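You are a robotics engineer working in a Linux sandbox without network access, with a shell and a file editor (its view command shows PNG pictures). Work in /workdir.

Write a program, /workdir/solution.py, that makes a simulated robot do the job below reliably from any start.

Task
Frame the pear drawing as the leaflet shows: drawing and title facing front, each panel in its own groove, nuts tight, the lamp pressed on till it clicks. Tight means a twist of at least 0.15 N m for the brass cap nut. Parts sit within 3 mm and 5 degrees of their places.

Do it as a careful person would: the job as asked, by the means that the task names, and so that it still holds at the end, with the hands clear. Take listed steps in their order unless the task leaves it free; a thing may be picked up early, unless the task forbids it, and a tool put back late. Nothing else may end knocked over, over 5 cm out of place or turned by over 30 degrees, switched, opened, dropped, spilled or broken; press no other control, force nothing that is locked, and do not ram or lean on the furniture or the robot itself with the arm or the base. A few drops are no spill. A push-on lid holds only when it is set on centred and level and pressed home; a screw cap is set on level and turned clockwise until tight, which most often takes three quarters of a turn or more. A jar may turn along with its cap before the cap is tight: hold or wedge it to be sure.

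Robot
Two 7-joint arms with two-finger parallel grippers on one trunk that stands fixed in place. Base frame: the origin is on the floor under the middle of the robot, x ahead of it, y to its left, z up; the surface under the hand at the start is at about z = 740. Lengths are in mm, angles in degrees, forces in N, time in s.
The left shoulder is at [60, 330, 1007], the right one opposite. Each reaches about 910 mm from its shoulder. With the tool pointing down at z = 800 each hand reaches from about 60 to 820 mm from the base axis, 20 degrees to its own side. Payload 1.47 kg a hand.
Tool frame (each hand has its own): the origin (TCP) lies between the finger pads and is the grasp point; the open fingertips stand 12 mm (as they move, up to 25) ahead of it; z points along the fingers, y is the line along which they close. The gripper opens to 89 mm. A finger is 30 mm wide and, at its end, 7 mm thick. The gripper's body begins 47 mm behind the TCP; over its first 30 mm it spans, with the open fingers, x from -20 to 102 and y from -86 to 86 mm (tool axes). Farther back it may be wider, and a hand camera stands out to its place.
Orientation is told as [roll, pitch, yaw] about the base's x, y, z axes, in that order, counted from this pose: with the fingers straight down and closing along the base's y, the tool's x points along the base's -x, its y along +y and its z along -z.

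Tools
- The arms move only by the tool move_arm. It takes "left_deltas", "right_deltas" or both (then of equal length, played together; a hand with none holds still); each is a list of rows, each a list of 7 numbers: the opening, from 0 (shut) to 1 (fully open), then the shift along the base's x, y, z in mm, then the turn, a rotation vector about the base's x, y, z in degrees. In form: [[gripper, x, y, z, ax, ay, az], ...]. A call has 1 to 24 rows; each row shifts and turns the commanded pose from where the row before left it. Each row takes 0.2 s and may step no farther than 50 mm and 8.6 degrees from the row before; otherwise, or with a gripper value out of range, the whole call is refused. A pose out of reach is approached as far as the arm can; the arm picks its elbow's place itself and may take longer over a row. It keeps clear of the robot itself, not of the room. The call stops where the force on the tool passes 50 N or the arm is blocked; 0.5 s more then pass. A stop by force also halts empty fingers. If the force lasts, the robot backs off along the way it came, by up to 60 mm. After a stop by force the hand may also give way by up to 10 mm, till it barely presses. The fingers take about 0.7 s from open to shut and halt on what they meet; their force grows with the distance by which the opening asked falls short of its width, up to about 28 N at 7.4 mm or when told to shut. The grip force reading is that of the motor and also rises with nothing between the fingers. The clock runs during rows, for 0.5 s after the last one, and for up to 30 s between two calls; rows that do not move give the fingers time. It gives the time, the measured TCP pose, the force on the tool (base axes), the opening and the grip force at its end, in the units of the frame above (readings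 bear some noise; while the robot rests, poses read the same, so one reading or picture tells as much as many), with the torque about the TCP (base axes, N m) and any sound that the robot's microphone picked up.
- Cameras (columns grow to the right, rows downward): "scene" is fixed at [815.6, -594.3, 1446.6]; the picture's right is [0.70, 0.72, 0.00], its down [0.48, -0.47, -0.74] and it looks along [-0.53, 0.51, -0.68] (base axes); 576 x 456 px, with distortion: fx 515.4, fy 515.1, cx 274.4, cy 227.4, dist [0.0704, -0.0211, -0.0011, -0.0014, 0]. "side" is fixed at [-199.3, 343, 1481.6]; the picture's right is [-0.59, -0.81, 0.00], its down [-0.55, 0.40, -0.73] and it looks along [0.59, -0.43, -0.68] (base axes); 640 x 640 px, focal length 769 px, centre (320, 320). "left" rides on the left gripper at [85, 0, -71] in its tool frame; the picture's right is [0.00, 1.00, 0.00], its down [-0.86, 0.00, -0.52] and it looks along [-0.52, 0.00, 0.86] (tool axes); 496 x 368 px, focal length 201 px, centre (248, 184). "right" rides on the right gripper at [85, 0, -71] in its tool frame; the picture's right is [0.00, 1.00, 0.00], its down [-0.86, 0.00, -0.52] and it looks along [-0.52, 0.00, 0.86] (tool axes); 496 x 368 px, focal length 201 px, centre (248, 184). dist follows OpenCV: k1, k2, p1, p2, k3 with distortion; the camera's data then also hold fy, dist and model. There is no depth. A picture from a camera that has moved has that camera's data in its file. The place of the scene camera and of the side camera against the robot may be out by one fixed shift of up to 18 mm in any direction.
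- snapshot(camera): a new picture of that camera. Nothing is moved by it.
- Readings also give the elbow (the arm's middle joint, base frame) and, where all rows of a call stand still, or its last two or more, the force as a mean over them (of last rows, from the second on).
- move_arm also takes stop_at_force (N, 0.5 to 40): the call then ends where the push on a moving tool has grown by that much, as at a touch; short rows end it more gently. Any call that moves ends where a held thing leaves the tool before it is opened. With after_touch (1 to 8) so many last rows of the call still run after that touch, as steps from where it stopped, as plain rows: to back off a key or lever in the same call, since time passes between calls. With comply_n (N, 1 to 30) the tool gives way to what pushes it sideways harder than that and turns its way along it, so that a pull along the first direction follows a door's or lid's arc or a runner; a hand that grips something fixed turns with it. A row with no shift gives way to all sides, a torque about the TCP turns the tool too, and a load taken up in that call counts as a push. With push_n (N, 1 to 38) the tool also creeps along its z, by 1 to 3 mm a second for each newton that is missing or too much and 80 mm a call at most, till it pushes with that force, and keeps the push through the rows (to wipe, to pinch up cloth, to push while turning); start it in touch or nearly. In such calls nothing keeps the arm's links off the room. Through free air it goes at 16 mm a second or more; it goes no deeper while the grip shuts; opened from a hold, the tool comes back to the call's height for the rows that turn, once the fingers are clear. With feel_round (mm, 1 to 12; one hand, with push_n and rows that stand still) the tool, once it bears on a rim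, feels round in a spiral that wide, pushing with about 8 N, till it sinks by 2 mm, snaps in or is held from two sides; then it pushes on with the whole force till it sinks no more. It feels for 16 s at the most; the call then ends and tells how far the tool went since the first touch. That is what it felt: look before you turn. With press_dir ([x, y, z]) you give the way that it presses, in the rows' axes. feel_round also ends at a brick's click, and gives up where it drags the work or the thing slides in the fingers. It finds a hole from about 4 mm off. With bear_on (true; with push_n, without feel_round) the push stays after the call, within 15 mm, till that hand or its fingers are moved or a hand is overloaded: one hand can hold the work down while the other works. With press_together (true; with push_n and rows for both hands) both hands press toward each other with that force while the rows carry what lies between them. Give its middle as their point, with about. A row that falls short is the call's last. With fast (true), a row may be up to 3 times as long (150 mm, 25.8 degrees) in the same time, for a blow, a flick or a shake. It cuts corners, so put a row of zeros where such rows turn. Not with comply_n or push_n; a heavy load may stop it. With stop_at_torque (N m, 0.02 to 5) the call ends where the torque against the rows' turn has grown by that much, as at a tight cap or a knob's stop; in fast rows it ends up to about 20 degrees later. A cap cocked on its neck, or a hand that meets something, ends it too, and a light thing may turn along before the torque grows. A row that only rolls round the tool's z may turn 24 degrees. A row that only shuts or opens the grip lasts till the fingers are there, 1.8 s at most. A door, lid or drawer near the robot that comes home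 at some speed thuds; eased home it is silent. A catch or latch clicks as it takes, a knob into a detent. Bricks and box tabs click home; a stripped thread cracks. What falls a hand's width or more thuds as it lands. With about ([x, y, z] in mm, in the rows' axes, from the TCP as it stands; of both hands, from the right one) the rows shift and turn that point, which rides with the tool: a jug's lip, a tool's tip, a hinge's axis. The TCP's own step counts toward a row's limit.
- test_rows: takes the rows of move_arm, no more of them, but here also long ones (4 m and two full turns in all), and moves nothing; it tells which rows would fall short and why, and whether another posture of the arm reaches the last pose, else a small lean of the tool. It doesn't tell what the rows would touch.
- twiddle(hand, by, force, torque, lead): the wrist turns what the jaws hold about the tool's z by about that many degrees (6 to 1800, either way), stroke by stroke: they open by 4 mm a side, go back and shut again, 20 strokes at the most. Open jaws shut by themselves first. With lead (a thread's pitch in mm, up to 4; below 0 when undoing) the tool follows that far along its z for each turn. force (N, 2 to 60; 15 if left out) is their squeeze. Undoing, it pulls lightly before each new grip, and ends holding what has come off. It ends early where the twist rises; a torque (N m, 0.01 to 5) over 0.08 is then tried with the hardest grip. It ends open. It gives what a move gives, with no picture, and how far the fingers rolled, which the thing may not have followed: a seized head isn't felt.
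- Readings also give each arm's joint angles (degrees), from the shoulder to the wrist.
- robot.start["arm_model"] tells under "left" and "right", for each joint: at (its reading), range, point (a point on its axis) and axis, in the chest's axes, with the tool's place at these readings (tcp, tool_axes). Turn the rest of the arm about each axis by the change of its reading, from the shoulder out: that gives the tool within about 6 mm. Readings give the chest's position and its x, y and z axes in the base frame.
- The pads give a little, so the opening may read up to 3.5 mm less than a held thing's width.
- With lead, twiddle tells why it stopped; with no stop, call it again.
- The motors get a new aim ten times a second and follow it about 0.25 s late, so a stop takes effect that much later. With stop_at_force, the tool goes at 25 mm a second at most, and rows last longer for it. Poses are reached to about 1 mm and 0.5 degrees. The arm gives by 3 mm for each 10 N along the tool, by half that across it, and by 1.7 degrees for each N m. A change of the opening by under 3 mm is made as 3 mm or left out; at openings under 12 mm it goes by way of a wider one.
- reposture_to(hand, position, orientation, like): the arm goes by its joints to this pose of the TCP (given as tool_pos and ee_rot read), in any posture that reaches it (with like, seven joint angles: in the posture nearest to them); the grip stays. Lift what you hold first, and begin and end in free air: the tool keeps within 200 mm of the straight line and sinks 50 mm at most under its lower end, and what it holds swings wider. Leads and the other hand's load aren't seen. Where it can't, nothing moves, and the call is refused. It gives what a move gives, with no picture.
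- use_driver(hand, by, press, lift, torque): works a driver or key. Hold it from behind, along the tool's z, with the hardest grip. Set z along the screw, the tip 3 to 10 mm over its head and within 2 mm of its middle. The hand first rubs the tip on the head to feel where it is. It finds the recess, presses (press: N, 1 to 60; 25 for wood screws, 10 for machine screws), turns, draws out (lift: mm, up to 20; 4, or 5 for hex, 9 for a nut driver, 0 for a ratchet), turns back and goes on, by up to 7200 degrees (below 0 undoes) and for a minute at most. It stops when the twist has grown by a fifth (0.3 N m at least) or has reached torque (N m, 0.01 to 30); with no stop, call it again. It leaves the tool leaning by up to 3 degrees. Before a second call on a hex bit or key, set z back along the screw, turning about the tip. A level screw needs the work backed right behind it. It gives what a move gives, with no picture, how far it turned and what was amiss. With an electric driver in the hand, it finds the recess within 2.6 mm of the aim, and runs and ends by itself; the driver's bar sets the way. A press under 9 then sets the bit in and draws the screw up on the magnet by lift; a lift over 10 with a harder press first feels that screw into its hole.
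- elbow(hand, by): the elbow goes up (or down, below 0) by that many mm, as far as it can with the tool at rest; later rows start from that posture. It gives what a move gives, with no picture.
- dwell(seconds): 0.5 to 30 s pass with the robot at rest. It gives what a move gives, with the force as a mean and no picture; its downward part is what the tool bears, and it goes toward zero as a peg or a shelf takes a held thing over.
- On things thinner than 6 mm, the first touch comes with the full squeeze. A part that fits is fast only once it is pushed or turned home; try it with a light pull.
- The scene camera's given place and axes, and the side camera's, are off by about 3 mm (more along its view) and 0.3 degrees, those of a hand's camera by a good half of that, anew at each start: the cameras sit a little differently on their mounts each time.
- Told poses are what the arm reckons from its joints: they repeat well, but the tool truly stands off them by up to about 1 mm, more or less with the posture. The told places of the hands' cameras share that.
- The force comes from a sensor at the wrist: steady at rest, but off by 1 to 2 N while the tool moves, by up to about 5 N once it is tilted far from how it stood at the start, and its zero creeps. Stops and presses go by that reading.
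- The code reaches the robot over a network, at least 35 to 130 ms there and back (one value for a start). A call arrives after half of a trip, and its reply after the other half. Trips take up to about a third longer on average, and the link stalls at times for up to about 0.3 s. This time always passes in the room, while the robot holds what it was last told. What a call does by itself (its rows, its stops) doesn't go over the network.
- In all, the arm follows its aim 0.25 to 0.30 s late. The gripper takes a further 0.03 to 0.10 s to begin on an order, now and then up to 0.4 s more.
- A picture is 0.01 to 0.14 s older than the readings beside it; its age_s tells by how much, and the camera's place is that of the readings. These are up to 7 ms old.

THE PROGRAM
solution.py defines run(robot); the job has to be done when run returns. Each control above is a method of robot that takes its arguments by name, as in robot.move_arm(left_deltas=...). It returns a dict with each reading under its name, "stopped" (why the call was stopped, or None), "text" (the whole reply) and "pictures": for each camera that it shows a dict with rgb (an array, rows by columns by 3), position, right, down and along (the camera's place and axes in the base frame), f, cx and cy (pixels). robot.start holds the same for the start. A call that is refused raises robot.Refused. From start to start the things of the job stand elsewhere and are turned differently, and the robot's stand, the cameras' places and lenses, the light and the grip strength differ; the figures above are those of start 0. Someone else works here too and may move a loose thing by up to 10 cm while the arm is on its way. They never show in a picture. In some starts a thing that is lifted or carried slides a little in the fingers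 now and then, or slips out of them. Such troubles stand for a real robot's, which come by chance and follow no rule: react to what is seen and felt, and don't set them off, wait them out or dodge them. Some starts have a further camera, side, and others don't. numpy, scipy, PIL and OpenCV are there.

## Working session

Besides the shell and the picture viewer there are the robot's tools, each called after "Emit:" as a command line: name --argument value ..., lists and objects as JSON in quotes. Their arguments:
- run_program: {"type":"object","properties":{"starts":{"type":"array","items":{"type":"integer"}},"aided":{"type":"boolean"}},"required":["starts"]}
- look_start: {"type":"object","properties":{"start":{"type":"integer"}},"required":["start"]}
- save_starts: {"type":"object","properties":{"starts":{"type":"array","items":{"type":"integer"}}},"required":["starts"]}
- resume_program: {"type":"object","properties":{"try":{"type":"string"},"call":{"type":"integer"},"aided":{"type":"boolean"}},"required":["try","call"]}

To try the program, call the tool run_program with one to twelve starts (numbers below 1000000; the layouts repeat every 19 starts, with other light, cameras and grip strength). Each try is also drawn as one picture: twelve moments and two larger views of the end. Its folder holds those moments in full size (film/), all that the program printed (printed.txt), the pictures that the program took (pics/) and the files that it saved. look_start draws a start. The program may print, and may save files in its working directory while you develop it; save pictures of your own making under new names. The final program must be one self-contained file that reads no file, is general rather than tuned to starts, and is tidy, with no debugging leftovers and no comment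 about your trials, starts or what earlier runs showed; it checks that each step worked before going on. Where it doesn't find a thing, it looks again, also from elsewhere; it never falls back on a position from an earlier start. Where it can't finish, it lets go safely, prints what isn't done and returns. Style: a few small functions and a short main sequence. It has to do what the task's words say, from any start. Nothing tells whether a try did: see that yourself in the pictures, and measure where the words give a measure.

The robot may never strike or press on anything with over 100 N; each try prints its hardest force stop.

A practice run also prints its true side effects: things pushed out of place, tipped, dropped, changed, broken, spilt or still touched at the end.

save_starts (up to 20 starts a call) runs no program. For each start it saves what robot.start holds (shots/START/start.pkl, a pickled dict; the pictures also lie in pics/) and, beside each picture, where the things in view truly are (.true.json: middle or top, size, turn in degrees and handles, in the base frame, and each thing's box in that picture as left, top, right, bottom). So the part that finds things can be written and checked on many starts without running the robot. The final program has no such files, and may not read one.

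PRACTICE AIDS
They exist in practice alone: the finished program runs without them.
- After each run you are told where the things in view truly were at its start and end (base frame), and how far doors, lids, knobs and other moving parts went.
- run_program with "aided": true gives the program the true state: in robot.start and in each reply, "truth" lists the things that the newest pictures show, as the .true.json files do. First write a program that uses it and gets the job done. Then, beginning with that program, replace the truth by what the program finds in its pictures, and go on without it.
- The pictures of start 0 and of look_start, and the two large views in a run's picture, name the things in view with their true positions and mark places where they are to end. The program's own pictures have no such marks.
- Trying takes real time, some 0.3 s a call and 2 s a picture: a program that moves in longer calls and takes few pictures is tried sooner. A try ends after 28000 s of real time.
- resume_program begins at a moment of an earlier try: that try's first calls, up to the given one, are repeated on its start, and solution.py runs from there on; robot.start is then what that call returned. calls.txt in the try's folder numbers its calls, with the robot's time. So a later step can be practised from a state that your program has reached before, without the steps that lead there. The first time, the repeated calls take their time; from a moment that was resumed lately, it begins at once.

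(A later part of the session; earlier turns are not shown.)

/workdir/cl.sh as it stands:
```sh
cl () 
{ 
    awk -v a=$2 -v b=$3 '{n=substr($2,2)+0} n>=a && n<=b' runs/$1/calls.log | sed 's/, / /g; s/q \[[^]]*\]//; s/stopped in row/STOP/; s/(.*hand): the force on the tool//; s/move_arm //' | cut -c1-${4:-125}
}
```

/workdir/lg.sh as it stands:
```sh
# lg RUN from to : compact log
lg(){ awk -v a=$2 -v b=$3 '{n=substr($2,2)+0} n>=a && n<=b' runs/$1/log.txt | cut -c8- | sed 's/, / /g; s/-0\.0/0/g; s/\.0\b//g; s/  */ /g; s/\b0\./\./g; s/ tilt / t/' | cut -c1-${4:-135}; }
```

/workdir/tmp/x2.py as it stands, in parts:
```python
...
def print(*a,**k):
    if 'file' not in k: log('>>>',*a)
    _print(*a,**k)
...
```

```bash
cd /workdir && . ./lg.sh; lg 031_start55 0 330 150; ls runs/031_start55 | head -30; cat tmp/s2.py
```

```text
#23 survey 10 [549.9 -94.7] [('short rail' [358 15 753]) ('post' [655 -159 757]) ('post' [390 -458 842]) ('long rail' [400 -295 754]) ('nut' [522 -373
#23 grooves [-.6 0]
#25 grooves [-.1 0 -.6 0]
#25 PLAN short rail right c17 w40 lean 7/0 tip[0 0 5] to short rail [555 -95 768] (3s real 188)
#28 seen [.2 -.7 .2 -.1 -.1 -.1] support .69
#32 seen [-.3 .5 .7 .1 0 .1] support .65
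#40 meas d [0 .9 -.3 0 -.1 0] goal [-.2 .1 .2] off [.1 .9 35.4 .2 .1 .3] sup [.74 .55] 
#43 meas d [-.1 .1 .7 -.1 0 0] goal [-.2 0 .2] off [.1 -.3 15.8 .1 .1 .3] sup [.64 .63] 
#44 dip aim [-.2 0 .2] foot [-.5 .3 1.3] F [-.2 -.6 0]
#46 meas d [.2 0 -.2 0 0 .1] goal [-.2 0 .2] off [-.1 .3 .8 0 .1 .3] sup [.68 .67] 
#51 meas d [0 -.1 .1 0 -1.2 -.1] goal [-.2 0 .2] off [.1 .1 .6 -.1 -.9 .2] sup [.82 .74] 
#51 PLAN post right c16 w22 lean 30/30 tip[7 0 109] to post [555 12 754] (5s real 240)
#54 seen [-.9 1.1 -.1 .5 -.1 .3] support .79
#58 seen [.4 .4 0 .1 -.3 0] support .76
#68 meas d [0 0 1.1 .1 -.4 .1] goal [.2 .1 -.5] off [.1 -.2 42.5 .1 -.6 .1] sup [.68 .58] 
#71 meas d [-.3 .4 -.1 0 -.1 0] goal [-.1 0 -.3] off [.3 .3 21.8 -.2 -.3 -.1] sup [.6 .48] 
#72 dip aim [-.1 0 -.3] foot [-.8 -.6 5.8] F [.3 -.9 -1.2]
#74 meas d [.1 -.1 -.4 .1 -.3 0] goal [0 .2 -.3] off [-.7 -.8 5.7 0 -.2 -.2] sup [.59 .57] 
#79 meas d [-.2 -.2 -.1 .3 .1 .6] goal [-.1 -.1 -.3] off [.4 .2 1.1 .1 0 .4] sup [.55 .6] 
#79 PLAN post right c25 w40 lean 15/75 tip[0 2 96] to post [555 -201 754] (1s real 295)
#82 seen [.4 1 .5 -.3 0 .1] support .65
#86 seen [.4 0 .7 0 .2 .2] support .65
#94 meas d [-.4 1.8 .8 .4 .2 0] goal [-.2 -.3 -.2] off [-.7 1.4 42.6 .3 .4 .1] sup [.68 .58] 
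#97 meas d [.5 -.4 -.1 0 -.1 0] goal [-.2 -.2 -.1] off [.4 -.2 21.7 0 .1 .3] sup [.62 .66] 
#98 dip aim [-.2 -.2 -.1] foot [.1 .7 5.5] F [.7 0 -1.2]
#100 meas d [-.1 .1 .3 0 0 0] goal [-.2 -.2 -.1] off [.3 1 5.8 .2 -.1 .2] sup [.66 .58] 
#105 meas d [-.2 .1 -.1 -.2 0 .1] goal [0 0 0] off [-.2 .5 .7 .2 -.1 .2] sup [.64 .66] 
#105 PLAN backing board left c16 w3 lean 15/15 tip[0 -13 115] to backing board [566 -95 784] (1s real 345)
#108 seen [.7 -.1 0 -.1 -.1 -.4] support .85
#112 seen [0 -.1 0 -.1 0 .2] support .66
#121 meas d [-.1 -.9 1.2 -.1 .1 -.1] goal [.1 0 -.1] off [-.4 -.6 186 -.2 .1 0] sup [.55 .54] 
#124 meas d [-.2 .3 -.4 0 0 0] goal [.1 -.1 -.1] off [.6 .1 154.7 -.2 .1 0] sup [.46 .65] 
#125 dip aim [.1 -.1 -.1] foot [-.4 -.1 138.6] F [0 -.2 -.8]
#127 meas d [.4 -.4 -.1 -.1 -.1 0] goal [0 0 0] off [0 -.6 138.5 -.3 .1 -.1] sup [.48 .66] 
#131 press backing board 17.5 top [566.1 -94.7 932]
#135 PLAN pear drawing right c24 w3 lean 15/15 tip[0 7 137] to pear drawing [559 -95 784] (0s real 427)
#140 seen [1 .1 .1 -.1 -.6 -.3] support .83
#144 seen [1.2 -.1 0 .1 -.5 .1] support .83
#153 meas d [.7 -1.5 .4 -.2 -.2 -.1] goal [.2 0 0] off [1.3 -1.9 186.5 -.4 -.4 0] sup [.42 .52] 
#156 meas d [-.2 .1 -.6 0 .1 .1] goal [.2 0 -.1] off [-.1 -.9 154.3 0 .1 .1] sup [.5 .56] 
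#157 dip aim [.2 0 -.1] foot [.4 1 138.5] F [-.1 -.5 -.6]
#159 meas d [-.4 -.1 .3 0 .1 -.1] goal [.1 0 -.1] off [-.2 .9 138.8 0 .3 0] sup [.51 .6] 
#163 press pear drawing 18.4 top [558.9 -94.6 931.9]
#167 PLAN window mount right c24 w3 lean 15/15 tip[0 7 137] to window mount [551 -95 784] (0s real 530)
#171 seen [2.2 0 0 0 -.5 1.3] support .58
#175 seen [.4 0 0 .1 -.4 -.8] support .88
#184 meas d [.8 .7 2.2 .1 -.2 -.1] goal [0 0 0] off [.2 .6 187.6 0 -.2 -.1] sup [.68 .4] 
#187 meas d [-.7 -.5 -.1 -.1 .2 .2] goal [.1 0 0] off [-.8 -.4 154.7 0 .1 .2] sup [.58 .65] 
#188 dip aim [.1 0 0] foot [.5 .5 139.1] F [0 -.6 -.3]
#190 meas d [-.2 .1 -.5 .2 .1 .1] goal [.1 0 0] off [.2 .6 138.5 .1 .2 .1] sup [.66 .71] 
#194 press window mount 17.7 top [551.2 -94.7 932]
#200 PLAN clear pane left c24 w3 lean 15/15 tip[0 -7 137] to clear pane [544 -95 784] (0s real 636)
#203 seen [.5 .1 0 0 .2 .4] support .34
#207 seen [1 0 0 0 -.4 0] support .73
#217 meas d [.2 .5 .1 .2 0 -.1] goal [.1 0 0] off [0 -.3 184.1 .1 .1 -.3] sup [.67 .26] 
#220 meas d [.1 -.2 2.9 0 -.2 0] goal [.2 0 0] off [-.9 -.4 158.9 .1 -.1 .1] sup [.58 .25] 
#223 meas d [-.2 0 9.3 .1 .1 0] goal [.2 0 0] off [-.1 .6 164.6 .2 0 .2] sup [.65 .27] 
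#226 meas d [.2 -.4 3.9 -.1 .1 .1] goal [.1 0 0] off [-.1 -.6 158.6 .1 .1 .2] sup [.58 .34] 
#229 meas d [0 .5 9 .1 -.1 -.1] goal [.2 0 0] off [.3 .7 164 .2 .1 .1] sup [.65 .31] 
#232 meas d [0 -.4 3 -.1 0 0] goal [.1 0 0] off [0 -.7 158.4 .1 0 .1] sup [.63 .24] 
#233 dip aim [.1 0 0] foot [-.8 .6 137.7] F [.2 -.4 -1.2]
#235 meas d [.7 -.5 -29 -.3 -.2 .1] goal [.1 0 0] off [-.2 .1 108.7 -.2 -.1 .2] sup [.66 .23] 
#238 press clear pane 17.1 top [543.7 -94.7 932]
#242 PLAN long rail left c16 w40 lean 0/0 tip[0 0 5] to long rail [555 -95 933] (0s real 742)
#246 seen [.2 .3 .3 .2 -.2 -.1] support .82
#250 seen [-.6 .9 .3 -.3 -.2 .4] support .73
#258 meas d [-.4 .1 0 -.2 0 0] goal [.2 .1 -.1] off [.6 -.4 52.1 0 -.2 0] sup [.58 .54] 
#261 meas d [.1 -.3 .1 0 -.1 0] goal [.2 .1 -.1] off [.3 -.5 32.2 0 -.2 0] sup [.68 .5] 
#262 dip aim [.2 .1 -.1] foot [.3 .6 16.1] F [0 -.2 -1.5]
#264 meas d [-.1 0 0 0 .1 0] goal [.1 .1 -.1] off [.1 .5 16.2 0 -.2 0] sup [.67 .41] 
#269 meas d [.1 0 -.4 0 -.1 -.1] goal [.2 0 -.1] off [-.6 .1 .2 0 -.3 0] sup [.8 .55] 
#269 PLAN nut right c7 w24 lean 0/0 tip[0 0 3] to nut [555 -201 949] (6s real 795)
#273 seen [-.1 1 0 0 0 0] support .73
#277 seen [-1.8 -.2 .4 0 0 0] support .64
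#288 meas d [0 0 0 0 0 0] goal [.2 .1 0] off [-.3 -.1 36.7 .2 -.1 0] sup [.27 .12] 
#291 meas d [0 0 0 0 0 0] goal [.3 0 .1] off [-.2 .1 16.4 .1 -.1 -.1] sup [.38 .14] 
#292 dip aim [.3 0 .1] foot [.4 .3 9.8] F [0 -.6 0]
#294 meas d [0 0 0 0 0 0] goal [.3 0 .1] off [.2 .3 9.7 .1 -.1 -.1] sup [.39 .12] 
#297 meas d [0 0 0 0 0 0] goal [.3 0 .1] off [-.1 .2 15.4 .1 0 -.1] sup [.39 .15] 
#298 dip aim [.3 0 .1] foot [1 -.2 9.7] F [.2 .1 -2.2]
#300 meas d [0 0 0 0 0 0] goal [0 -.1 -.1] off [1.1 -.1 9.7 .1 -.1 -.1] sup [.39 .16] 
#303 meas d [0 0 0 0 0 0] goal [0 -.1 0] off [1.1 -.1 17 .1 0 -.1] sup [.27 .18] 
#304 dip aim [0 -.7 0] foot [.3 -.8 9.5] F [.2 .1 -1.9]
#306 meas d [0 0 0 0 0 0] goal [-.1 -.1 0] off [.4 -.6 9.5 .2 0 -.1] sup [.33 .15] 
#309 meas d [0 0 0 0 0 0] goal [.2 -.1 .1] off [-.7 -.8 17 .1 -.1 -.1] sup [.34 .2] 
#310 dip aim [.8 .5 .1] foot [1.2 -.2 9.8] F [.1 -.7 -1.6]
#312 meas d [0 0 0 0 0 0] goal [0 0 0] off [1.3 -.2 9.8 .1 -.1 -.1] sup [.37 .15] 
#315 meas d [0 0 0 0 0 0] goal [.3 0 .1] off [.4 .1 16.1 0 0 -.1] sup [.36 .3] 
#316 dip aim [-.7 -.2 .1] foot [.1 .3 9.5] F [0 -.5 -1.9]
#318 meas d [0 0 0 0 0 0] goal [.3 .1 .1] off [-.1 .2 9.4 .1 -.1 -.1] sup [.39 .25] 
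#321 meas d [0 0 0 0 0 0] goal [.1 .2 .1] off [-.4 .2 17 0 -.2 -.1] sup [.46 .13] 
#322 dip aim [1.2 -.5 .1] foot [1.2 -.2 9.7] F [.2 -.5 -2]
#324 meas d [0 0 0 0 0 0] goal [0 -.1 0] off [1.3 -.2 9.7 .1 -.1 -.1] sup [.35 .17] 
#327 meas d [0 0 0 0 0 0] goal [0 -.1 0] off [1 -.1 16.9 .1 0 -.1] sup [.28 .17] 
#328 dip aim [-.4 1.2 0] foot [.2 .7 9.7] F [.2 -1 -2]
#330 meas d [0 0 0 0 0 0] goal [.2 .2 .1] off [0 .5 9.6 .1 -.1 -.1] sup [.39 .14] 
calls.log
calls.txt
film
film.png
log.txt
m100.pk
m105.pk
m108.pk
m112.pk
m121.pk
m124.pk
m127.pk
m140.pk
m144.pk
m153.pk
m156.pk
m159.pk
m171.pk
m175.pk
m184.pk
m187.pk
m190.pk
m203.pk
m207.pk
m217.pk
m220.pk
m223.pk
m226.pk
m229.pk
m232.pk
exec(open('/workdir/dev.py').read())
ims=[];size=int(sys.argv[1]);W=int(sys.argv[2])
for a in sys.argv[3:]:
    s,n,ks=a.split(':');m=mload(glob.glob(f'/workdir/runs/*_start{s}/m{n}.pk')[-1]);p=m['part']
    for k in map(int,ks):
        if k>=len(m['views']): continue
        v=m['views'][k];c=v.project(apply(m['T'],p.shape.middle));sz=size if k else size*2;sz=min(sz,360);c=np.clip(c,sz/2,v.size-sz/2);crop=np.r_[c-sz/2,c+sz/2]
        for it in ([],[(p.shape,m['T'])]+[t for t in m['scene'].fixed() if t.name in('plinth',)]):
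            im=cv2.resize(overlay(v,it,W/sz,grown(m['scene'].others(p),-.3),crop=crop),(W,W));cv2.putText(im,a,(3,18),0,.6,(0,0,255),2);ims.append(im)
montage(ims,'/workdir/tmp/m1.png',4)
```

```bash
cd /workdir && . ./lg.sh; lg 031_start55 330 2000 150 | grep -v "meas d" | head -90; . ./cl.sh; cl 031_start55 269 300 170
```

```text
#334 dip aim [-1 -1.1 0] foot [-.7 -.8 9.7] F [.2 -.4 -2.2]
#340 dip aim [1.5 .3 0] foot [1.2 .7 9.7] F [.1 -.8 -1.7]
#346 dip aim [-1.4 .8 0] foot [-.3 .7 9.6] F [.4 -.7 -1.7]
#352 dip aim [.8 -1.3 .1] foot [.6 -.8 9.5] F [-.1 -.1 -2.3]
#358 dip aim [.9 1.6 .1] foot [.7 .3 9.6] F [0 -.7 -1.7]
#364 dip aim [-1.5 -.8 .1] foot [-1.4 -.8 9.7] F [.5 -.2 -1.7]
#370 dip aim [2.1 -.5 .1] foot [1.1 -.2 9.7] F [.1 -.3 -1.8]
#373 >>> Trouble: the nut doesn't go into its seat
#387 dip aim [0 0 0] foot [0 -.1 3.8] F [-.1 -1.2 .8]
#410 survey 8 [549.9 -94.7] [('nut' [429 -43 756]) ('nut' [520 -295 756]) ('lamp arm' [606 -450 792]) ('lamp' [470 -431 754]) ('title' [409 195 763])]
#410 PLAN nut left c5 w24 lean 0/0 tip[0 0 3] to nut [555 11 949] (3s real 1116)
#413 seen [.7 -.8 -.1 0 0 0] support .32
#416 >>> Trouble: the fingers missed the nut
#438 survey 8 [549.9 -94.7] [('nut' [461 12 756]) ('nut' [520 -295 756]) ('lamp arm' [606 -450 792]) ('lamp' [471 -431 754]) ('title' [409 195 763])]
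#438 PLAN nut right c6 w24 lean 0/0 tip[0 0 3] to nut [555 11 949] (3s real 1174)
#441 seen [0 .7 0 0 0 0] support .67
#445 seen [-.5 -.3 .1 0 0 0] support .58
#448 ! right move_arm [444 39.6 913.6] [.6 -.8 .1] [.12 .06 .01] stopped in row 4 (right hand): the held thing left the tool; the commanded pose is no
#448 >>> Trouble: the nut slipped out of the fingers
#467 survey 8 [549.9 -94.7] [('nut' [495 48 756]) ('nut' [520 -295 756]) ('lamp arm' [606 -450 792]) ('lamp' [470 -430 754]) ('title' [409 195 763])]
#467 PLAN nut right c7 w24 lean 0/0 tip[0 0 3] to nut [555 -201 949] (2s real 1240)
#470 seen [-.5 .2 .1 0 0 0] support .64
#474 seen [-.5 -.4 .1 0 0 0] support .60
#486 dip aim [0 0 .2] foot [.2 .4 19.4] F [.1 -.9 .9]
#492 dip aim [-.1 0 0] foot [.7 .3 19.5] F [0 -1 .7]
#498 dip aim [.1 -.5 0] foot [.3 0 19.6] F [.3 -.7 .7]
#504 dip aim [.8 .5 0] foot [.4 0 19.6] F [.2 -.7 .8]
#510 dip aim [-.8 -.3 0] foot [.4 0 19.6] F [.4 -.6 .8]
#516 dip aim [1.1 -.9 0] foot [.4 -.4 19.5] F [.2 -.3 .7]
#522 dip aim [-.2 .7 -.1] foot [.7 -.3 19.4] F [.2 -.8 .6]
#528 dip aim [-.7 -1.1 .2] foot [.1 -.2 19.6] F [.1 -.7 .5]
#534 dip aim [1.6 .4 .1] foot [.8 -.1 19.6] F [.3 -.9 .6]
#540 dip aim [-1.4 .8 .1] foot [-.8 0 19.5] F [.3 -1.1 1.2]
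#546 dip aim [.6 -1.5 .1] foot [-.2 -.3 19.4] F [.2 -.5 .8]
#552 dip aim [.5 1.3 -.1] foot [1.6 0 19.7] F [-.1 -1 .6]
#558 dip aim [-1.6 -1 .1] foot [-.4 -.4 19.3] F [.3 -1.1 1.1]
#564 dip aim [2.2 -.6 .1] foot [.9 -.4 19.3] F [-.1 -.5 .9]
#567 >>> Trouble: the nut doesn't go into its seat
#580 dip aim [0 0 0] foot [-.3 .1 -.4] F [-1.6 -2 5.1]
#606 survey 8 [549.9 -94.7] [('nut' [494 51 761]) ('nut' [420 -62 756]) ('lamp arm' [606 -450 792]) ('lamp' [471 -429 754]) ('title' [409 195 763])]
#606 PLAN nut left c5 w24 lean 0/0 tip[0 0 3] to nut [555 11 949] (1s real 1508)
#609 seen [.8 .3 -.1 0 0 0] support .68
#613 seen [-1.1 .7 .2 0 0 0] support .61
#625 dip aim [.3 -.3 0] foot [.4 -.8 6.8] F [-.4 -.1 .1]
#630 ! left twiddle [554.4 11.7 979.1] [-.4 -.3 -.4] [.06 05 .02] None {'fingers rolled': 1090 'strokes': 7}
#631 ! left twiddle [556.3 17.7 977] [-.7 -.5 -.3] [.09 09 .01] None {'fingers rolled': 890 'strokes': 6}
#632 ! left twiddle [560.1 20.9 976.7] [-.4 -.4 -.2] [.05 06 .02] the twist at the wrist rose to the torque asked for {'fingers rolled': 168 'strokes'
#634 >>> Trouble: no hand can take the nut
#650 survey 8 [549.9 -94.7] [('nut' [494 52 761]) ('lamp arm' [606 -450 792]) ('lamp' [470 -430 754]) ('title' [409 195 763])]
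#650 >>> Trouble: no hand can take the nut
#668 survey 8 [549.9 -94.7] [('nut' [494 51 761]) ('lamp arm' [606 -450 792]) ('lamp' [470 -430 754]) ('title' [409 195 763])]
#668 >>> Trouble: no hand can take the nut
#686 survey 8 [549.9 -94.7] [('nut' [496 47 756]) ('lamp arm' [606 -450 792]) ('lamp' [470 -430 754]) ('title' [409 195 763])]
#686 >>> Trouble: no hand can take the nut
#704 survey 8 [549.9 -94.7] [('nut' [494 49 756]) ('lamp arm' [606 -450 792]) ('lamp' [470 -430 754]) ('title' [409 195 763])]
#704 >>> Trouble: no hand can take the nut
#723 survey 8 [549.9 -94.7] [('nut' [493 52 761]) ('lamp arm' [606 -450 792]) ('lamp' [471 -431 754]) ('title' [409 195 763])]
#723 >>> Trouble: no hand can take the nut
#725 >>> Not done: nut lamp arm lamp title
   448 #270 r 1  [451.3 -181.4 1093.0] [47.9 -6.3 -36.3] F [0.0 -0.9 -0.4] M [0.12 -0.03 0.06] w 35.9   
   453 #271 r 24  [423.3 -364.2 881.3] [-0.3 0.2 -179.7] F [0.3 -0.4 0.2] M [0.07 0.02 0.01] w 35.9   
   455 #272 r 4  [520.8 -374.2 834.3] [0.0 0.1 -179.7] F [0.0 -0.4 0.2] M [0.06 -0.01 0.0] w 35.9   
   458 #274 r 3  [522.9 -372.3 799.1] [0.0 0.1 -179.6] F [0.1 -0.4 0.1] M [0.06 0.01 0.0] w 35.9   
   459 #275 r 6 8 [521.2 -372.2 773.2] [0.0 0.1 -179.6] F [0.2 -0.1 0.1] M [0.03 0.02 0.0] w 35.9   
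   461 #276 r 1  [521.3 -371.9 773.4] [0.0 0.1 -179.6] F [-0.2 -0.6 0.0] M [0.07 -0.03 0.0] w 22.6   
   463 #278 r 7 20 [521.6 -371.7 803.5] [0.0 0.1 -179.6] F [0.0 -0.3 -0.3] M [0.05 0.0 0.0] w 22.6   
   464 #279 r 1  [520.9 -371.9 818.0] [0.0 0.0 -179.7] F [0.1 -0.4 -0.6] M [0.06 0.01 -0.01] w 22.6   
   469 #280 l 24  [335.4 432.5 1162.5] [-0.4 0.6 90.2] F [-0.4 -0.4 0.0] M [0.07 -0.05 0.02] w 52.3   
   470 #281 l 1  [309.8 440.0 1157.0] [0.0 0.2 90.1] F [-0.4 -0.5 -0.6] M [0.07 -0.04 0.01] w 52.3   
   474 #282 r 15  [555.1 -200.7 1013.7] [-0.1 0.1 -149.9] F [0.2 -0.4 -0.8] M [0.09 0.02 -0.01] w 22.6   
   480 #284 l 24  [376.2 -24.1 1212.1] [-55.4 9.8 75.9] F [-0.4 -0.3 0.3] M [0.03 0.01 0.02] w 52.3   
   482 #285 l 8  [415.5 -150.0 1072.6] [-57.1 12.7 70.5] F [-0.3 0.0 0.0] M [0.0 -0.03 0.01] w 52.3   
   484 #289 r 4 8 [555.3 -200.6 993.4] [-0.1 0.1 -150.0] F [0.2 -0.4 -0.2] M [0.06 0.02 0.01] w 22.6   
   487 #292 r 12 4 [555.6 -200.5 986.7] [-0.1 0.1 -150.0] F [0.0 -0.6 0.0] M [0.07 0.02 0.01] w 22.6  STOP 10  changed by as much as was asked; the commanded pose now lie
   488 #295 r 1  [555.4 -200.6 992.4] [-0.1 0.0 -150.0] F [0.2 -0.4 -2.3] M [0.07 0.0 0.0] w 22.6   
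   490 #298 r 12 4 [556.2 -201.0 986.6] [-0.1 0.1 -150.0] F [0.2 0.1 -2.2] M [0.06 0.0 0.0] w 22.6  STOP 11  changed by as much as was asked; the commanded pose now lies 
```

```bash
cd /workdir && python tmp/s2.py 90 330 55:269:01 55:277:0 55:288:01 55:294:01 55:330:1
```

```text
(no output)
```

View /workdir/tmp/m1.png

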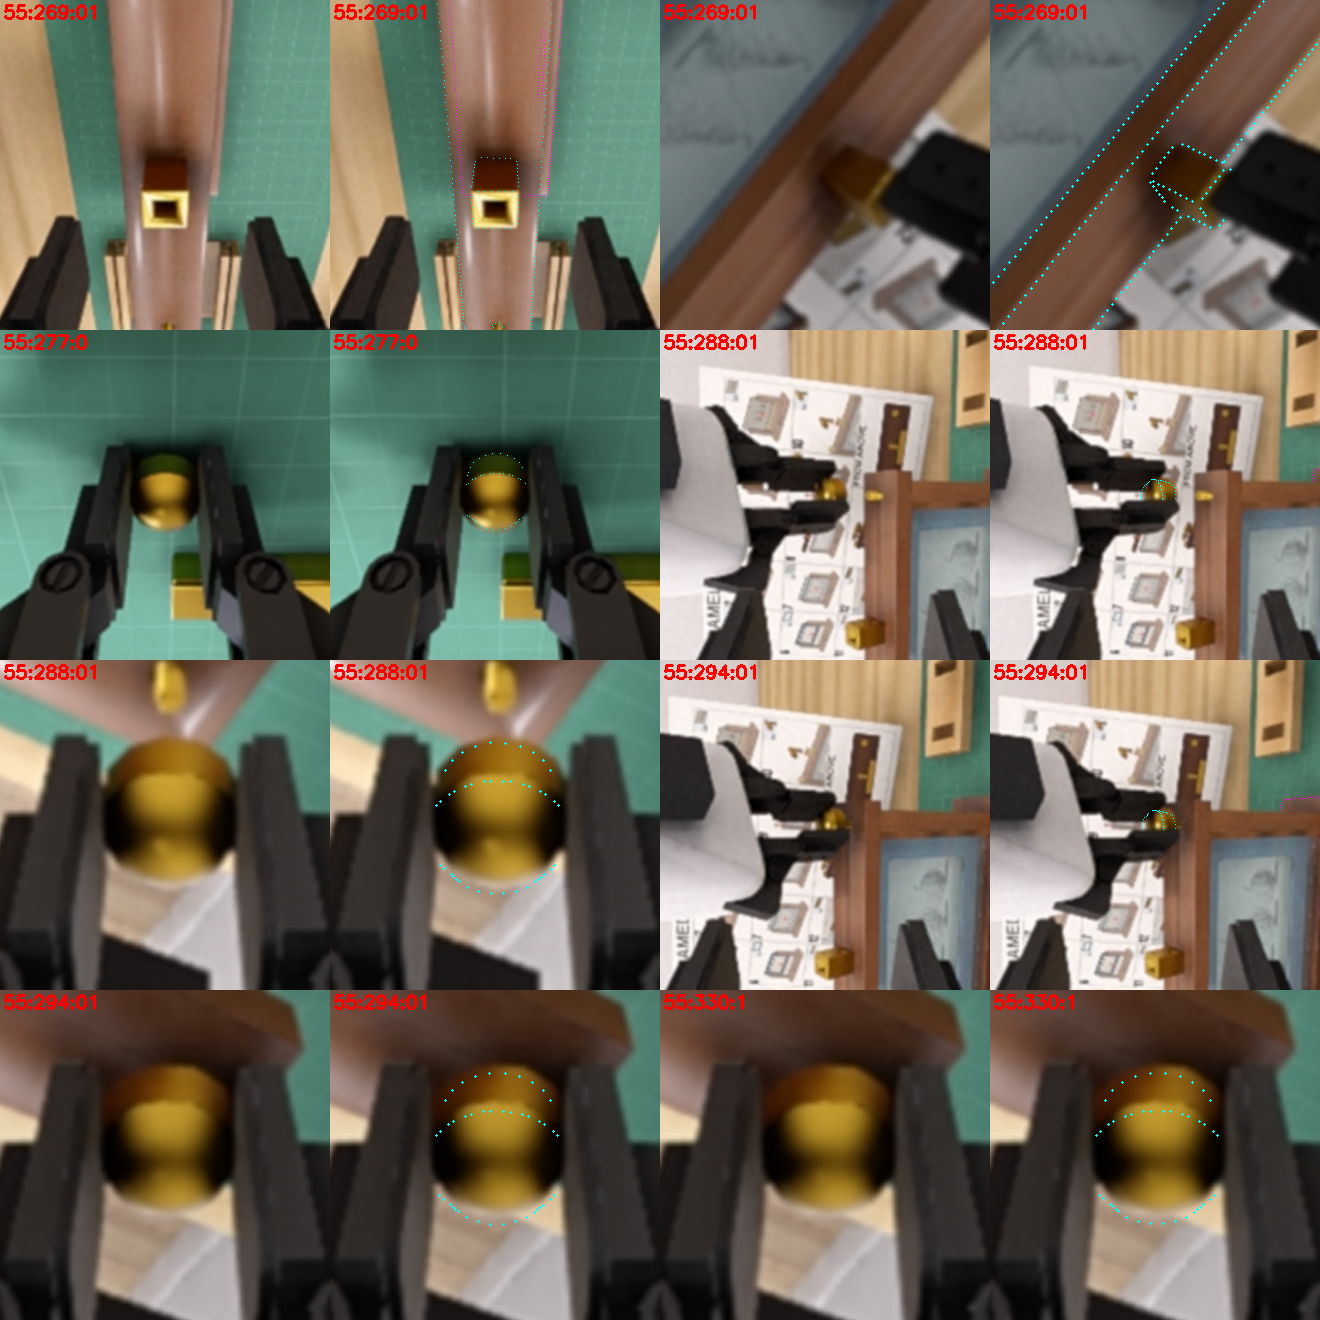

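```bash
cd /workdir && . ./cl.sh; cl 031_start55 368 392 190; cl 031_start55 474 487 150;  python tmp/s2.py 130 330 55:372:0 55:482:0 55:488:0 55:621:1 55:413:0 55:609:0
```

```text
   534 #370 r 13 4 [556.3 -201.0 986.6] [-0.1 0.1 -150.0] F [0.1 -0.3 -1.8] M [0.08 0.0 0.02] w 22.6  STOP 10  changed by as much as was asked; the commanded pose now lies on the row's line 
   535 #373 r 1  [556.4 -201.2 993.5] [-0.1 0.1 -149.9] F [-0.2 -0.4 -2.6] M [0.14 0.02 0.0] w 22.6   
   537 #374 r 7 15 [556.9 -201.3 1024.1] [-0.1 0.1 -150.0] F [0.0 -0.7 -0.3] M [0.12 -0.01 0.0] w 22.6   
   558 #375 l 24  [415.3 392.4 1201.3] [-12.5 -14.2 97.2] F [0.3 -0.3 0.7] M [0.02 0.07 0.03] w 52.3   
   560 #376 l 6  [309.7 440.6 1157.5] [-0.2 0.0 90.1] F [-0.4 -0.4 0.2] M [0.07 -0.05 0.01] w 52.3   
   564 #377 r 19  [429.8 -40.2 797.9] [-0.1 -0.1 -104.8] F [0.0 -0.8 -0.2] M [0.14 -0.02 0.01] w 22.6   
   571 #379 l 24  [387.3 121.7 937.3] [53.4 1.8 -71.4] F [0.2 -0.2 0.4] M [0.0 0.06 0.04] w 52.3   
   573 #380 l 7  [292.6 9.2 860.1] [55.6 8.4 -107.8] F [-0.3 0.2 0.5] M [0.0 0.03 -0.01] w 52.3   
   575 #384 r 4 8 [428.8 -41.3 780.7] [-0.2 -0.1 -104.8] F [0.0 -0.6 -0.4] M [0.1 -0.01 0.01] w 22.6   
   578 #387 r 12 10 [429.6 -40.9 777.7] [-0.2 -0.1 -104.8] F [-0.1 -1.2 0.8] M [0.14 0.02 0.01] w 22.6  STOP 9  changed by as much as was asked; the commanded pose now lies on the row's line
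   579 #390 r 1  [429.6 -40.9 777.6] [-0.2 -0.1 -104.8] F [-0.1 -0.8 0.2] M [0.14 -0.03 0.0] w 35.1   
   580 #391 r 5  [429.4 -40.7 837.5] [-0.1 -0.1 -104.8] F [0.0 -0.8 -0.1] M [0.12 -0.02 0.0] w 35.1   
   754 #475 r 7 20 [519.8 -295.2 804.8] [-0.1 -0.1 -179.7] F [0.2 -0.5 -0.2] M [0.09 0.02 0.01] w 24.2   
   755 #476 r 1  [520.0 -294.4 817.9] [-0.1 -0.1 -179.7] F [0.5 -0.5 -0.2] M [0.09 0.06 0.02] w 24.2   
   760 #477 r 17  [555.7 -200.9 1013.0] [-0.1 0.0 -179.7] F [0.0 -0.8 -0.3] M [0.12 -0.02 0.02] w 24.2   
   765 #479 l 18  [450.9 -114.1 1089.6] [-47.9 -6.2 36.0] F [-0.3 0.1 -0.4] M [-0.03 -0.05 0.04] w 0.0   
   766 #483 r 4 8 [554.5 -200.4 996.2] [0.0 0.1 -179.7] F [-0.4 -0.9 4.0] M [0.03 0.02 0.01] w 24.2   
   768 #486 r 13 4 [555.3 -200.3 996.3] [0.0 0.1 -179.7] F [0.1 -0.9 0.9] M [0.1 -0.03 0.02] w 24.2  STOP 3  changed by as much as was asked; the comm
```

View /workdir/tmp/m1.png

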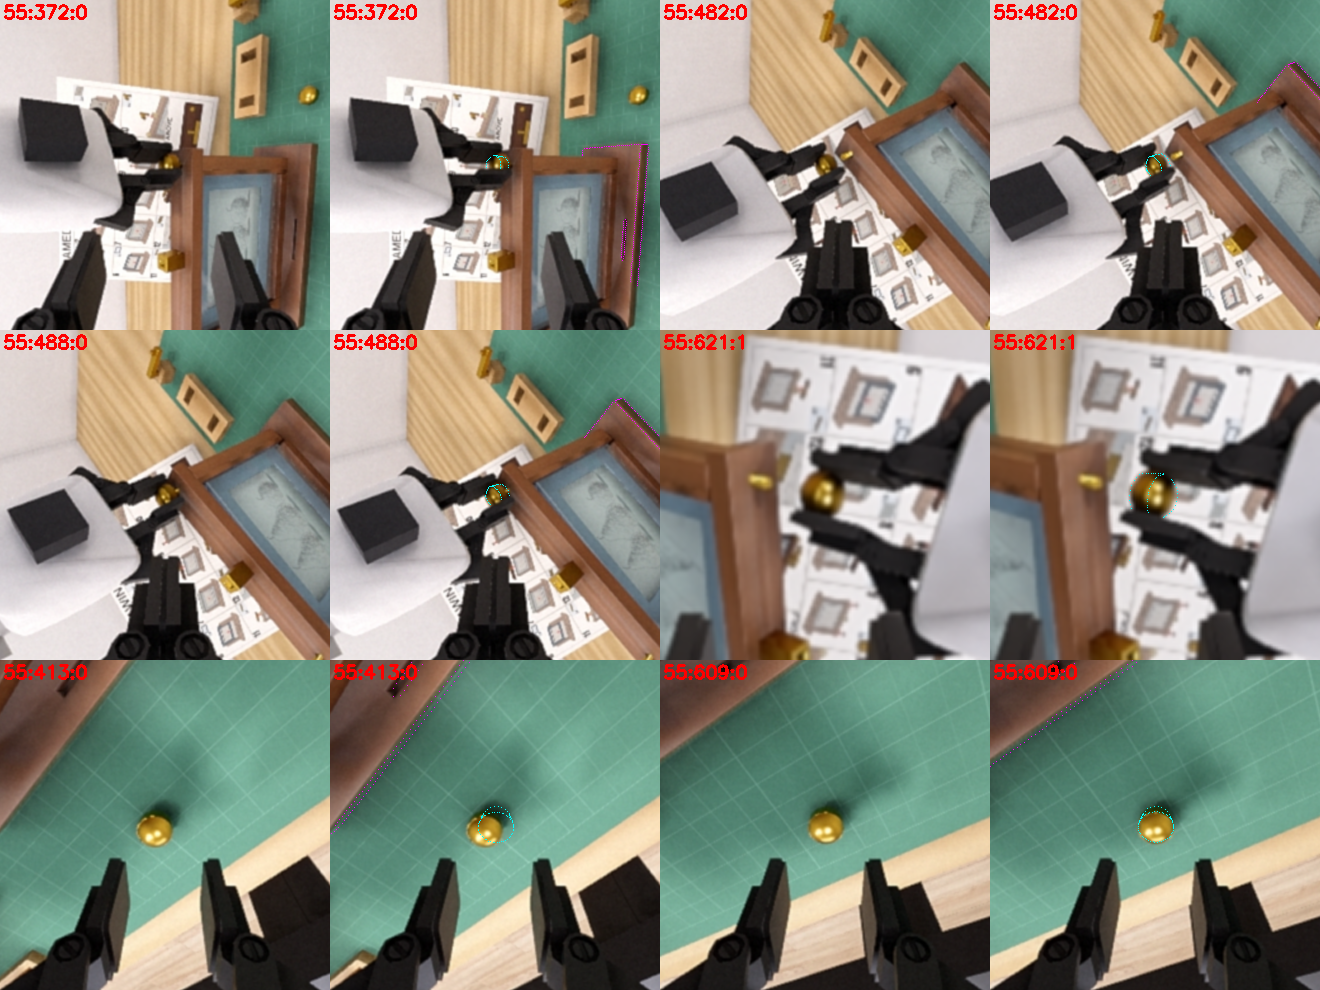

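```bash
cd /workdir && . ./cl.sh; cl 031_start55 622 634 200; for r in runs/031_start* runs/028_start*; do echo -n "$(basename $r): "; grep -B1 twiddle $r/calls.log | python3 -c "
import sys,re
o=[];p0=None
for l in sys.stdin:
    m=re.search(r'\[([-\d.]+), ([-\d.]+), ([-\d.]+)\]',l)
    if not m: continue
    p=[float(x) for x in m.groups()]
    if 'twiddle' in l:
        if new: o.append('| '+l.split()[2]);new=False
        o.append('(%.0f %.0f %.0f)%s'%(p[0]-p0[0],p[1]-p0[1],p[2]-p0[2],re.search(r\"rolled': (\d+)\",l).group(1)))
    else: p0=p;new=True
print(*o)"; done
```

```text
   921 #622 l 4 8 [555.1 11.6 993.6] [-0.2 -0.2 150.1] F [-0.4 -0.5 -0.5] M [0.08 -0.04 0.01] w 23.0   
   924 #625 l 12 4 [555.1 10.4 983.7] [-0.2 -0.2 150.1] F [-0.4 -0.1 0.1] M [0.06 -0.07 0.03] w 23.0  STOP 12  changed by as much as was asked; the commanded pose now lies on the row's line as far alo
   930 #628 r 24  [265.9 -420.4 1183.3] [0.0 0.1 -90.0] F [0.3 -0.2 0.5] M [0.04 0.01 0.02] w 35.9   
   930 #629 r 2  [310.4 -439.7 1157.0] [0.0 0.1 -90.1] F [0.4 -0.7 0.6] M [0.1 0.01 0.0] w 35.9   
   992 #630 l twiddle 0  [554.4 11.7 979.1] [0.2 -0.7 -40.5] F [-0.4 -0.3 -0.4] M [0.06 -0.05 0.02] w 35.1   {'fingers rolled': 1090.0 'strokes': 7}
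  1052 #631 l twiddle 0  [556.3 17.7 977.0] [-0.7 -0.4 -30.6] F [-0.7 -0.5 -0.3] M [0.09 -0.09 0.01] w 35.1   {'fingers rolled': 890.0 'strokes': 6}
  1080 #632 l twiddle 0  [560.1 20.9 976.7] [-1.4 0.9 30.0] F [-0.4 -0.4 -0.2] M [0.05 -0.06 0.02] w 34.7  the twist at the wrist rose to the torque asked for {'fingers rolled': 168.0 'strokes': 3}
  1081 #633 l 1  [560.1 20.9 976.6] [-1.4 0.9 30.0] F [-0.6 -0.6 -0.2] M [0.09 -0.08 0.02] w 34.7   
  1082 #634 l 5  [559.3 22.2 1036.8] [-1.5 0.9 29.9] F [-0.6 -0.3 -0.2] M [0.06 -0.07 0.02] w 34.7   
031_start38: | r (95 -639 -177)1040 (94 -639 -178)950 (94 -640 -179)212 | r (94 -429 -176)1070 (94 -429 -179)1080 (94 -429 -179)20
031_start39: | r (195 -541 -177)1050 (194 -542 -178)900 (195 -542 -178)252 | r (195 -330 -176)1010 (194 -331 -177)910 (195 -330 -177)257
031_start40: | r (196 -593 -177)1060 (198 -593 -181)900 (197 -593 -181)252 | r (196 -379 -177)1040 (195 -380 -180)910 (196 -379 -180)231
031_start41: | r (145 -441 -177)1100 (146 -442 -178)900 (146 -443 -179)184 | l (144 651 -176)1040 (144 651 -180)1080 (145 652 -180)37
031_start44: | r (197 -544 -176)1050 (198 -543 -180)1080 (198 -543 -179)61 | r (196 -330 -179)1040 (193 -330 -182)1090 (196 -330 -183)182
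031_start47: | r (96 -591 -177)1110 (96 -593 -178)900 (96 -594 -178)158 | r (97 -381 -177)1060 (96 -381 -181)1080 (96 -381 -181)52
031_start49: | r (146 -542 -176)1050 (148 -542 -177)900 (148 -542 -177)252 | l (146 552 -178)1020 (145 551 -181)1080 (146 552 -182)84
031_start51: | l (196 650 -176)1040 (195 650 -179)900 (196 651 -179)251 | r (196 -442 -175)1010 (197 -443 -178)910 (197 -442 -177)262
031_start53: 
031_start54: | r (94 -592 -176)1110 (95 -595 -176)900 (96 -595 -175)184 | r (96 -379 -177)1060 (95 -379 -180)1080 (95 -379 -180)11
031_start55: | l (244 451 -178)1090 (246 457 -180)890 (250 461 -180)168
031_start56: 
028_start19: | r (96 -640 -178)1150 (96 -640 -181)1010 | r (95 -428 -177)1040 (95 -429 -180)900 (96 -429 -181)212
028_start21: | r (195 -592 -177)1060 (195 -591 -179)900 (195 -589 -179)231 | r (196 -378 -178)1040 (195 -380 -180)1090 (195 -378 -180)20
028_start23: | r (196 -592 -178)1060 (195 -591 -180)900 (195 -593 -180)253 | r (194 -379 -178)1050 (195 -380 -180)900 (195 -379 -180)212
028_start24: | r (197 -642 -179)1070 (198 -643 -181)900 (198 -643 -181)227 | r (195 -431 -175)1050 (195 -430 -178)900 (196 -430 -178)253
028_start26: | r (146 -591 -176)1110 (146 -592 -177)900 (146 -592 -177)183 | r (145 -380 -176)1040 (147 -380 -179)900 (146 -380 -179)232
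028_start27: | r (146 -542 -177)1100 (147 -542 -179)880 (147 -541 -179)253 | r (146 -330 -176)1040 (145 -330 -179)1080 (145 -331 -179)183
028_start28: | r (94 -592 -175)1110 (97 -592 -177)900 (96 -592 -177)182 | r (95 -379 -177)1060 (94 -381 -180)1080 (95 -380 -181)60
028_start29: | r (146 -541 -177)1050 (146 -541 -179)900 (145 -540 -180)236 | r (145 -329 -177)1070 (145 -330 -179)900 (145 -330 -179)205
028_start31: | r (96 -541 -177)1100 (95 -542 -178)900 (95 -542 -179)183 | r (96 -328 -177)1060 (96 -330 -180)1080 (96 -329 -180)61
028_start32: | r (195 -442 -177)1040 (194 -441 -180)1090 (192 -443 -180)61 | l (194 652 -178)1040 (195 652 -181)1080 (196 651 -181)41
028_start33: | r (146 -492 -176)1050 (147 -492 -180)1080 (146 -492 -179)62 | r (146 -279 -177)1070 (143 -280 -179)1080 (143 -280 -179)52
028_start37: 
```

```bash
cd /workdir
. ./lg.sh; lg 031_start53 165 300 150 | grep -v "seen" | awk 'NR<=14 || /dip|>>>|PLAN|press|!/' | head -60; . ./cl.sh; cl 031_start53 266 279 170
```

```text
#165 meas d [.1 -.2 .6 .1 -.1 -.1] goal [.1 -.1 -.1] off [.1 -.6 156.4 0 .3 .6] sup [.38 .36] 
#166 dip aim [.1 -.1 -.1] foot [.4 .1 138.6] F [.5 -.1 -.7]
#168 meas d [-.6 -.1 -.3 -.1 .2 -.1] goal [.2 -.1 0] off [-.3 .1 138.3 -.1 .4 .5] sup [.4 .4] 
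#172 press backing board 17.6 top [416.4 -45.5 932]
#176 PLAN pear drawing left c21 w3 lean 0/0 tip[0 0 135] to pear drawing [409 -45 784] (0s real 588)
#192 meas d [2.9 -2 .5 -.7 -.5 .1] goal [.3 -.1 -.1] off [3.1 -1.4 185.5 -.5 -.8 .1] sup [.05 .4] 
#195 meas d [0 .3 -.4 .1 -.1 0] goal [.2 0 -.1] off [0 .9 185.6 .1 -.1 -.2] sup [.1 .32] 
#198 meas d [.4 .7 -1.5 .5 -.1 .2] goal [.2 0 -.1] off [0 .9 152.8 .7 -.2 0] sup [.22 .34] 
#201 meas d [-.2 0 .7 0 0 .1] goal [.2 .1 -.1] off [-.7 -.4 155.2 -.1 .3 .1] sup [.2 .37] 
#202 dip aim [.2 .1 -.1] foot [.3 -.4 148.4] F [.9 0 .5]
#204 meas d [.2 0 -.6 0 0 -.1] goal [.1 .1 -.1] off [.3 -.5 147.9 -.2 .3 0] sup [.07 .29] 
#207 meas d [.1 -.2 .6 0 0 0] goal [0 .1 -.1] off [0 .3 155.5 0 .4 -.1] sup [.05 .39] 
#208 dip aim [0 .1 -.1] foot [.6 -.8 148.4] F [.6 .2 .8]
#210 meas d [.2 .1 -.9 -.1 -.2 0] goal [.1 0 0] off [.8 -.8 147.5 -.2 .2 0] sup [.17 .27] 
#214 dip aim [.2 -.5 -.1] foot [.1 -1.7 148] F [.7 -.5 .8]
#220 dip aim [.7 .7 -.1] foot [1.5 -1.4 148.1] F [.6 -.2 1.4]
#226 dip aim [-1 -.1 -.1] foot [-.1 .1 147.7] F [.8 -.4 1.1]
#232 dip aim [1.2 -.6 -.1] foot [1.6 -1.4 148.5] F [.7 -.3 1.2]
#238 dip aim [-.3 1.3 -.1] foot [.1 .5 147.7] F [.9 -.2 .6]
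#250 dip aim [-.5 -1.2 -.1] foot [-.1 -2.9 148.5] F [.5 -.3 .9]
#256 dip aim [1.7 .6 -.1] foot [2 .1 139] F [.4 -.4 -.4]
#262 press pear drawing 17.2 top [408.7 -45.3 932]
#266 PLAN window mount right c21 w3 lean 1/0 tip[0 0 135] to window mount [401 -45 784] (0s real 755)
#278 ! right move_arm [323 -75 1187.8] [-.6 -.7 -.1] [.15 09 01] stopped in row 19 (right hand): the held thing left the tool; the commanded pose is n
#278 >>> Trouble: the window mount slipped out of the fingers
#295 PLAN window mount right c21 w3 lean 1/0 tip[0 0 135] to window mount [401 -45 784] (0s real 815)
   398 #266 l 2  [408.3 -44.3 996.1] [0.0 0.1 89.9] F [0.9 -0.3 -0.1] M [0.04 0.13 0.0] w 0.0   
   400 #267 r 1  [518.8 -158.8 1053.7] [-59.9 59.3 -116.2] F [-2.2 0.6 -0.8] M [0.09 0.0 -0.2] w 15.6   
   405 #268 l 21  [310.4 439.3 1156.9] [-0.1 -0.2 90.1] F [0.8 -0.4 0.1] M [0.06 0.12 0.0] w 0.0   
   410 #269 r 24  [333.3 226.5 994.8] [-1.0 0.2 -90.2] F [-0.7 -0.7 0.4] M [0.13 -0.1 -0.01] w 15.6   
   412 #270 r 1  [339.8 239.8 969.9] [-1.1 0.1 -90.2] F [-0.3 -0.6 -0.2] M [0.13 -0.04 -0.02] w 15.6   
   413 #272 r 3  [338.9 239.3 934.5] [-0.6 0.1 -90.2] F [-0.3 -0.8 -0.2] M [0.15 -0.05 -0.02] w 15.6   
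   415 #273 r 6 8 [339.1 239.0 908.9] [-0.6 0.0 -90.2] F [-0.6 -0.7 0.1] M [0.15 -0.09 -0.02] w 15.6   
   417 #274 r 1  [339.1 239.9 909.3] [-0.8 0.1 -89.8] F [-0.7 -1.3 1.5] M [0.08 0.03 -0.05] w 3.2   
   419 #276 r 7 20 [338.5 239.3 939.0] [-0.6 0.0 -89.7] F [-0.6 -0.5 -0.6] M [0.11 -0.09 -0.02] w 2.7   
   420 #277 r 5  [339.5 240.1 1074.4] [-0.5 -0.3 -90.2] F [-0.6 -0.5 -0.9] M [0.09 -0.11 -0.01] w 2.7   
   425 #278 r 22  [323.0 -75.0 1187.8] [8.5 4.0 -82.6] F [-0.6 -0.7 -0.1] M [0.15 -0.09 -0.01] w 0.0  STOP 19 (right hand): the held thing left the tool; the commanded po
   428 #279 l 9  [232.7 311.2 1073.0] [-21.4 12.2 24.9] F [0.8 -0.5 0.4] M [0.09 0.1 -0.04] w 0.0   
```

```bash
cd /workdir && . ./lg.sh; lg 031_start56 186 240 150;  . ./cl.sh; cl 031_start56 200 234 150
```

```text
#187 PLAN window mount left c30 w3 lean 30/30 tip[0 -18 141] to window mount [651 4 784] (0s real 576)
#191 seen [.3 0 0 0 .4 .3] support .49
#195 seen [.3 .3 .1 .3 .2 .2] support .47
#204 meas d [-.9 -1 .6 0 .4 0] goal [-.1 0 -.1] off [-1.1 -1.2 185.1 .1 .2 -.2] sup [.47 .37] 
#207 meas d [1.1 2.1 -2 1.2 -.4 .1] goal [-.1 0 -.1] off [2.1 2.9 153.8 1.3 -.3 0] sup [.27 .46] 
#210 meas d [.3 -.3 1.4 -.1 -.1 0] goal [-.1 0 -.1] off [.3 -1 186 -.3 0 0] sup [.21 .36] 
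#213 meas d [.1 .4 -.9 .1 0 .1] goal [-.1 -.1 -.1] off [0 .5 153.8 -.2 0 0] sup [.47 .48] 
#214 dip aim [-.1 -.1 -.1] foot [.5 -2 144.4] F [.6 -.7 1]
#216 meas d [-.2 -.7 -1.1 -.4 0 0] goal [-.1 -.1 -.1] off [.4 -2.7 143.4 -1.2 -.1 0] sup [.21 .45] 
#219 press window mount 124.7 top [650.6 4 931.9]
#234 >>> Trouble: the window mount doesn't go home
   376 #200 r 18  [578.0 -71.3 1071.4] [23.2 53.1 -101.0] F [0.6 0.0 -0.1] M [0.02 0.03 0.09] w 34.4   
   378 #202 l 5 8 [649.9 -2.6 1130.6] [0.2 -29.9 -90.3] F [0.2 -0.7 -0.4] M [0.07 0.03 -0.03] w 2.8   
   380 #205 l 7 8 [651.8 -0.7 1101.3] [0.3 -29.9 -90.3] F [0.8 -0.8 -0.3] M [0.09 0.12 -0.07] w 2.8   
   383 #208 l 8 8 [650.6 -0.2 1132.3] [-0.1 -31.3 -90.1] F [0.4 -0.9 -0.1] M [0.12 0.08 -0.04] w 2.8   
   385 #211 l 7 8 [650.4 0.9 1101.1] [-0.2 -31.3 -90.1] F [0.4 -0.8 -0.2] M [0.1 0.06 -0.05] w 2.8   
   389 #214 l 12 5 [650.8 0.2 1091.8] [-0.1 -31.9 -90.2] F [0.6 -0.7 1.0] M [-0.04 0.07 -0.05] w 2.8  STOP 12  changed by as much as was asked; the co
   391 #217 l 24 10 [652.9 4.1 1073.1] [0.6 -32.3 -90.4] F [0.3 -0.2 1.1] M [0.04 0.12 -0.09] w 3.2  STOP 9  changed by as much as was asked; the comm
   392 #218 l 1  [653.3 4.8 1072.4] [0.5 -32.4 -90.3] F [0.9 -0.5 -0.5] M [0.01 0.12 -0.08] w 14.8   
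   394 #219 l 5  [652.2 35.8 1122.4] [0.5 -32.4 -90.3] F [0.4 -0.7 -0.6] M [0.02 0.06 -0.04] w 14.8   
   396 #220 l 1  [652.3 36.7 1122.6] [0.5 -32.4 -90.3] F [0.6 -0.5 -0.1] M [0.05 0.07 -0.04] w 0.0   
   400 #221 r 18  [309.3 -440.1 1157.3] [0.3 0.1 -89.8] F [0.2 -0.3 -0.1] M [0.05 0.04 -0.02] w 34.4   
   402 #222 l 6  [655.3 -3.5 1099.6] [0.1 -15.0 -60.0] F [0.7 0.1 0.8] M [0.03 0.09 -0.04] w 0.0   
   407 #223 l 24 6 [655.1 -3.7 1051.9] [0.2 -15.0 -60.1] F [1.2 -0.8 0.0] M [0.1 0.15 -0.01] w 0.0   
   412 #224 l 24 6 [655.5 -3.0 1019.1] [0.2 -15.2 -60.0] F [1.4 0.6 0.6] M [0.03 0.16 -0.04] w 0.0  STOP 21  changed by as much as was asked; the comm
   413 #225 l 1  [653.9 -4.1 1026.2] [0.1 -14.7 -60.0] F [0.7 -1.1 -0.5] M [0.13 0.09 0.0] w 0.0   
   416 #226 l 24 14 [655.2 -2.5 1011.1] [-0.3 -15.2 -60.0] F [2.2 1.3 1.1] M [0.02 0.21 -0.08] w 0.0  STOP 15  changed by as much as was asked; the co
   417 #227 l 1  [653.5 -4.3 1019.2] [0.3 -14.7 -60.1] F [1.0 -0.4 -0.4] M [0.05 0.14 -0.02] w 0.0   
   422 #228 l 24 22 [655.9 1.7 977.4] [0.0 -15.3 -60.1] F [-0.8 7.3 6.9] M [-0.28 0.27 -0.21] w 0.0   
   426 #229 l 15 22 [658.3 2.6 960.2] [-0.1 -16.5 -59.8] F [-2.2 10.3 20.5] M [-0.55 0.62 -0.36] w 0.0   
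   427 #230 l 1  [653.0 -3.9 961.6] [-0.2 -14.7 -60.0] F [-1.8 8.9 13.9] M [-0.48 0.42 -0.29] w 0.0   
   430 #231 l 12 30 [657.3 -4.1 955.7] [0.9 -15.6 -60.3] F [-1.6 8.2 29.1] M [-0.32 0.41 -0.24] w 0.0   
   431 #232 l 1  [651.9 -5.2 954.5] [0.2 -14.3 -60.1] F [-0.2 5.0 17.2] M [-0.13 0.16 -0.09] w 0.0   
   433 #233 l 11 38 [658.9 -4.8 951.5] [0.4 -16.7 -60.1] F [-0.5 4.3 33.2] M [-0.4 0.08 -0.11] w 0.0   
   435 #234 l 2  [647.2 -4.2 966.1] [-1.0 -12.4 -59.8] F [0.6 0.0 -0.1] M [-0.01 0.09 -0.02] w 0.0   
```

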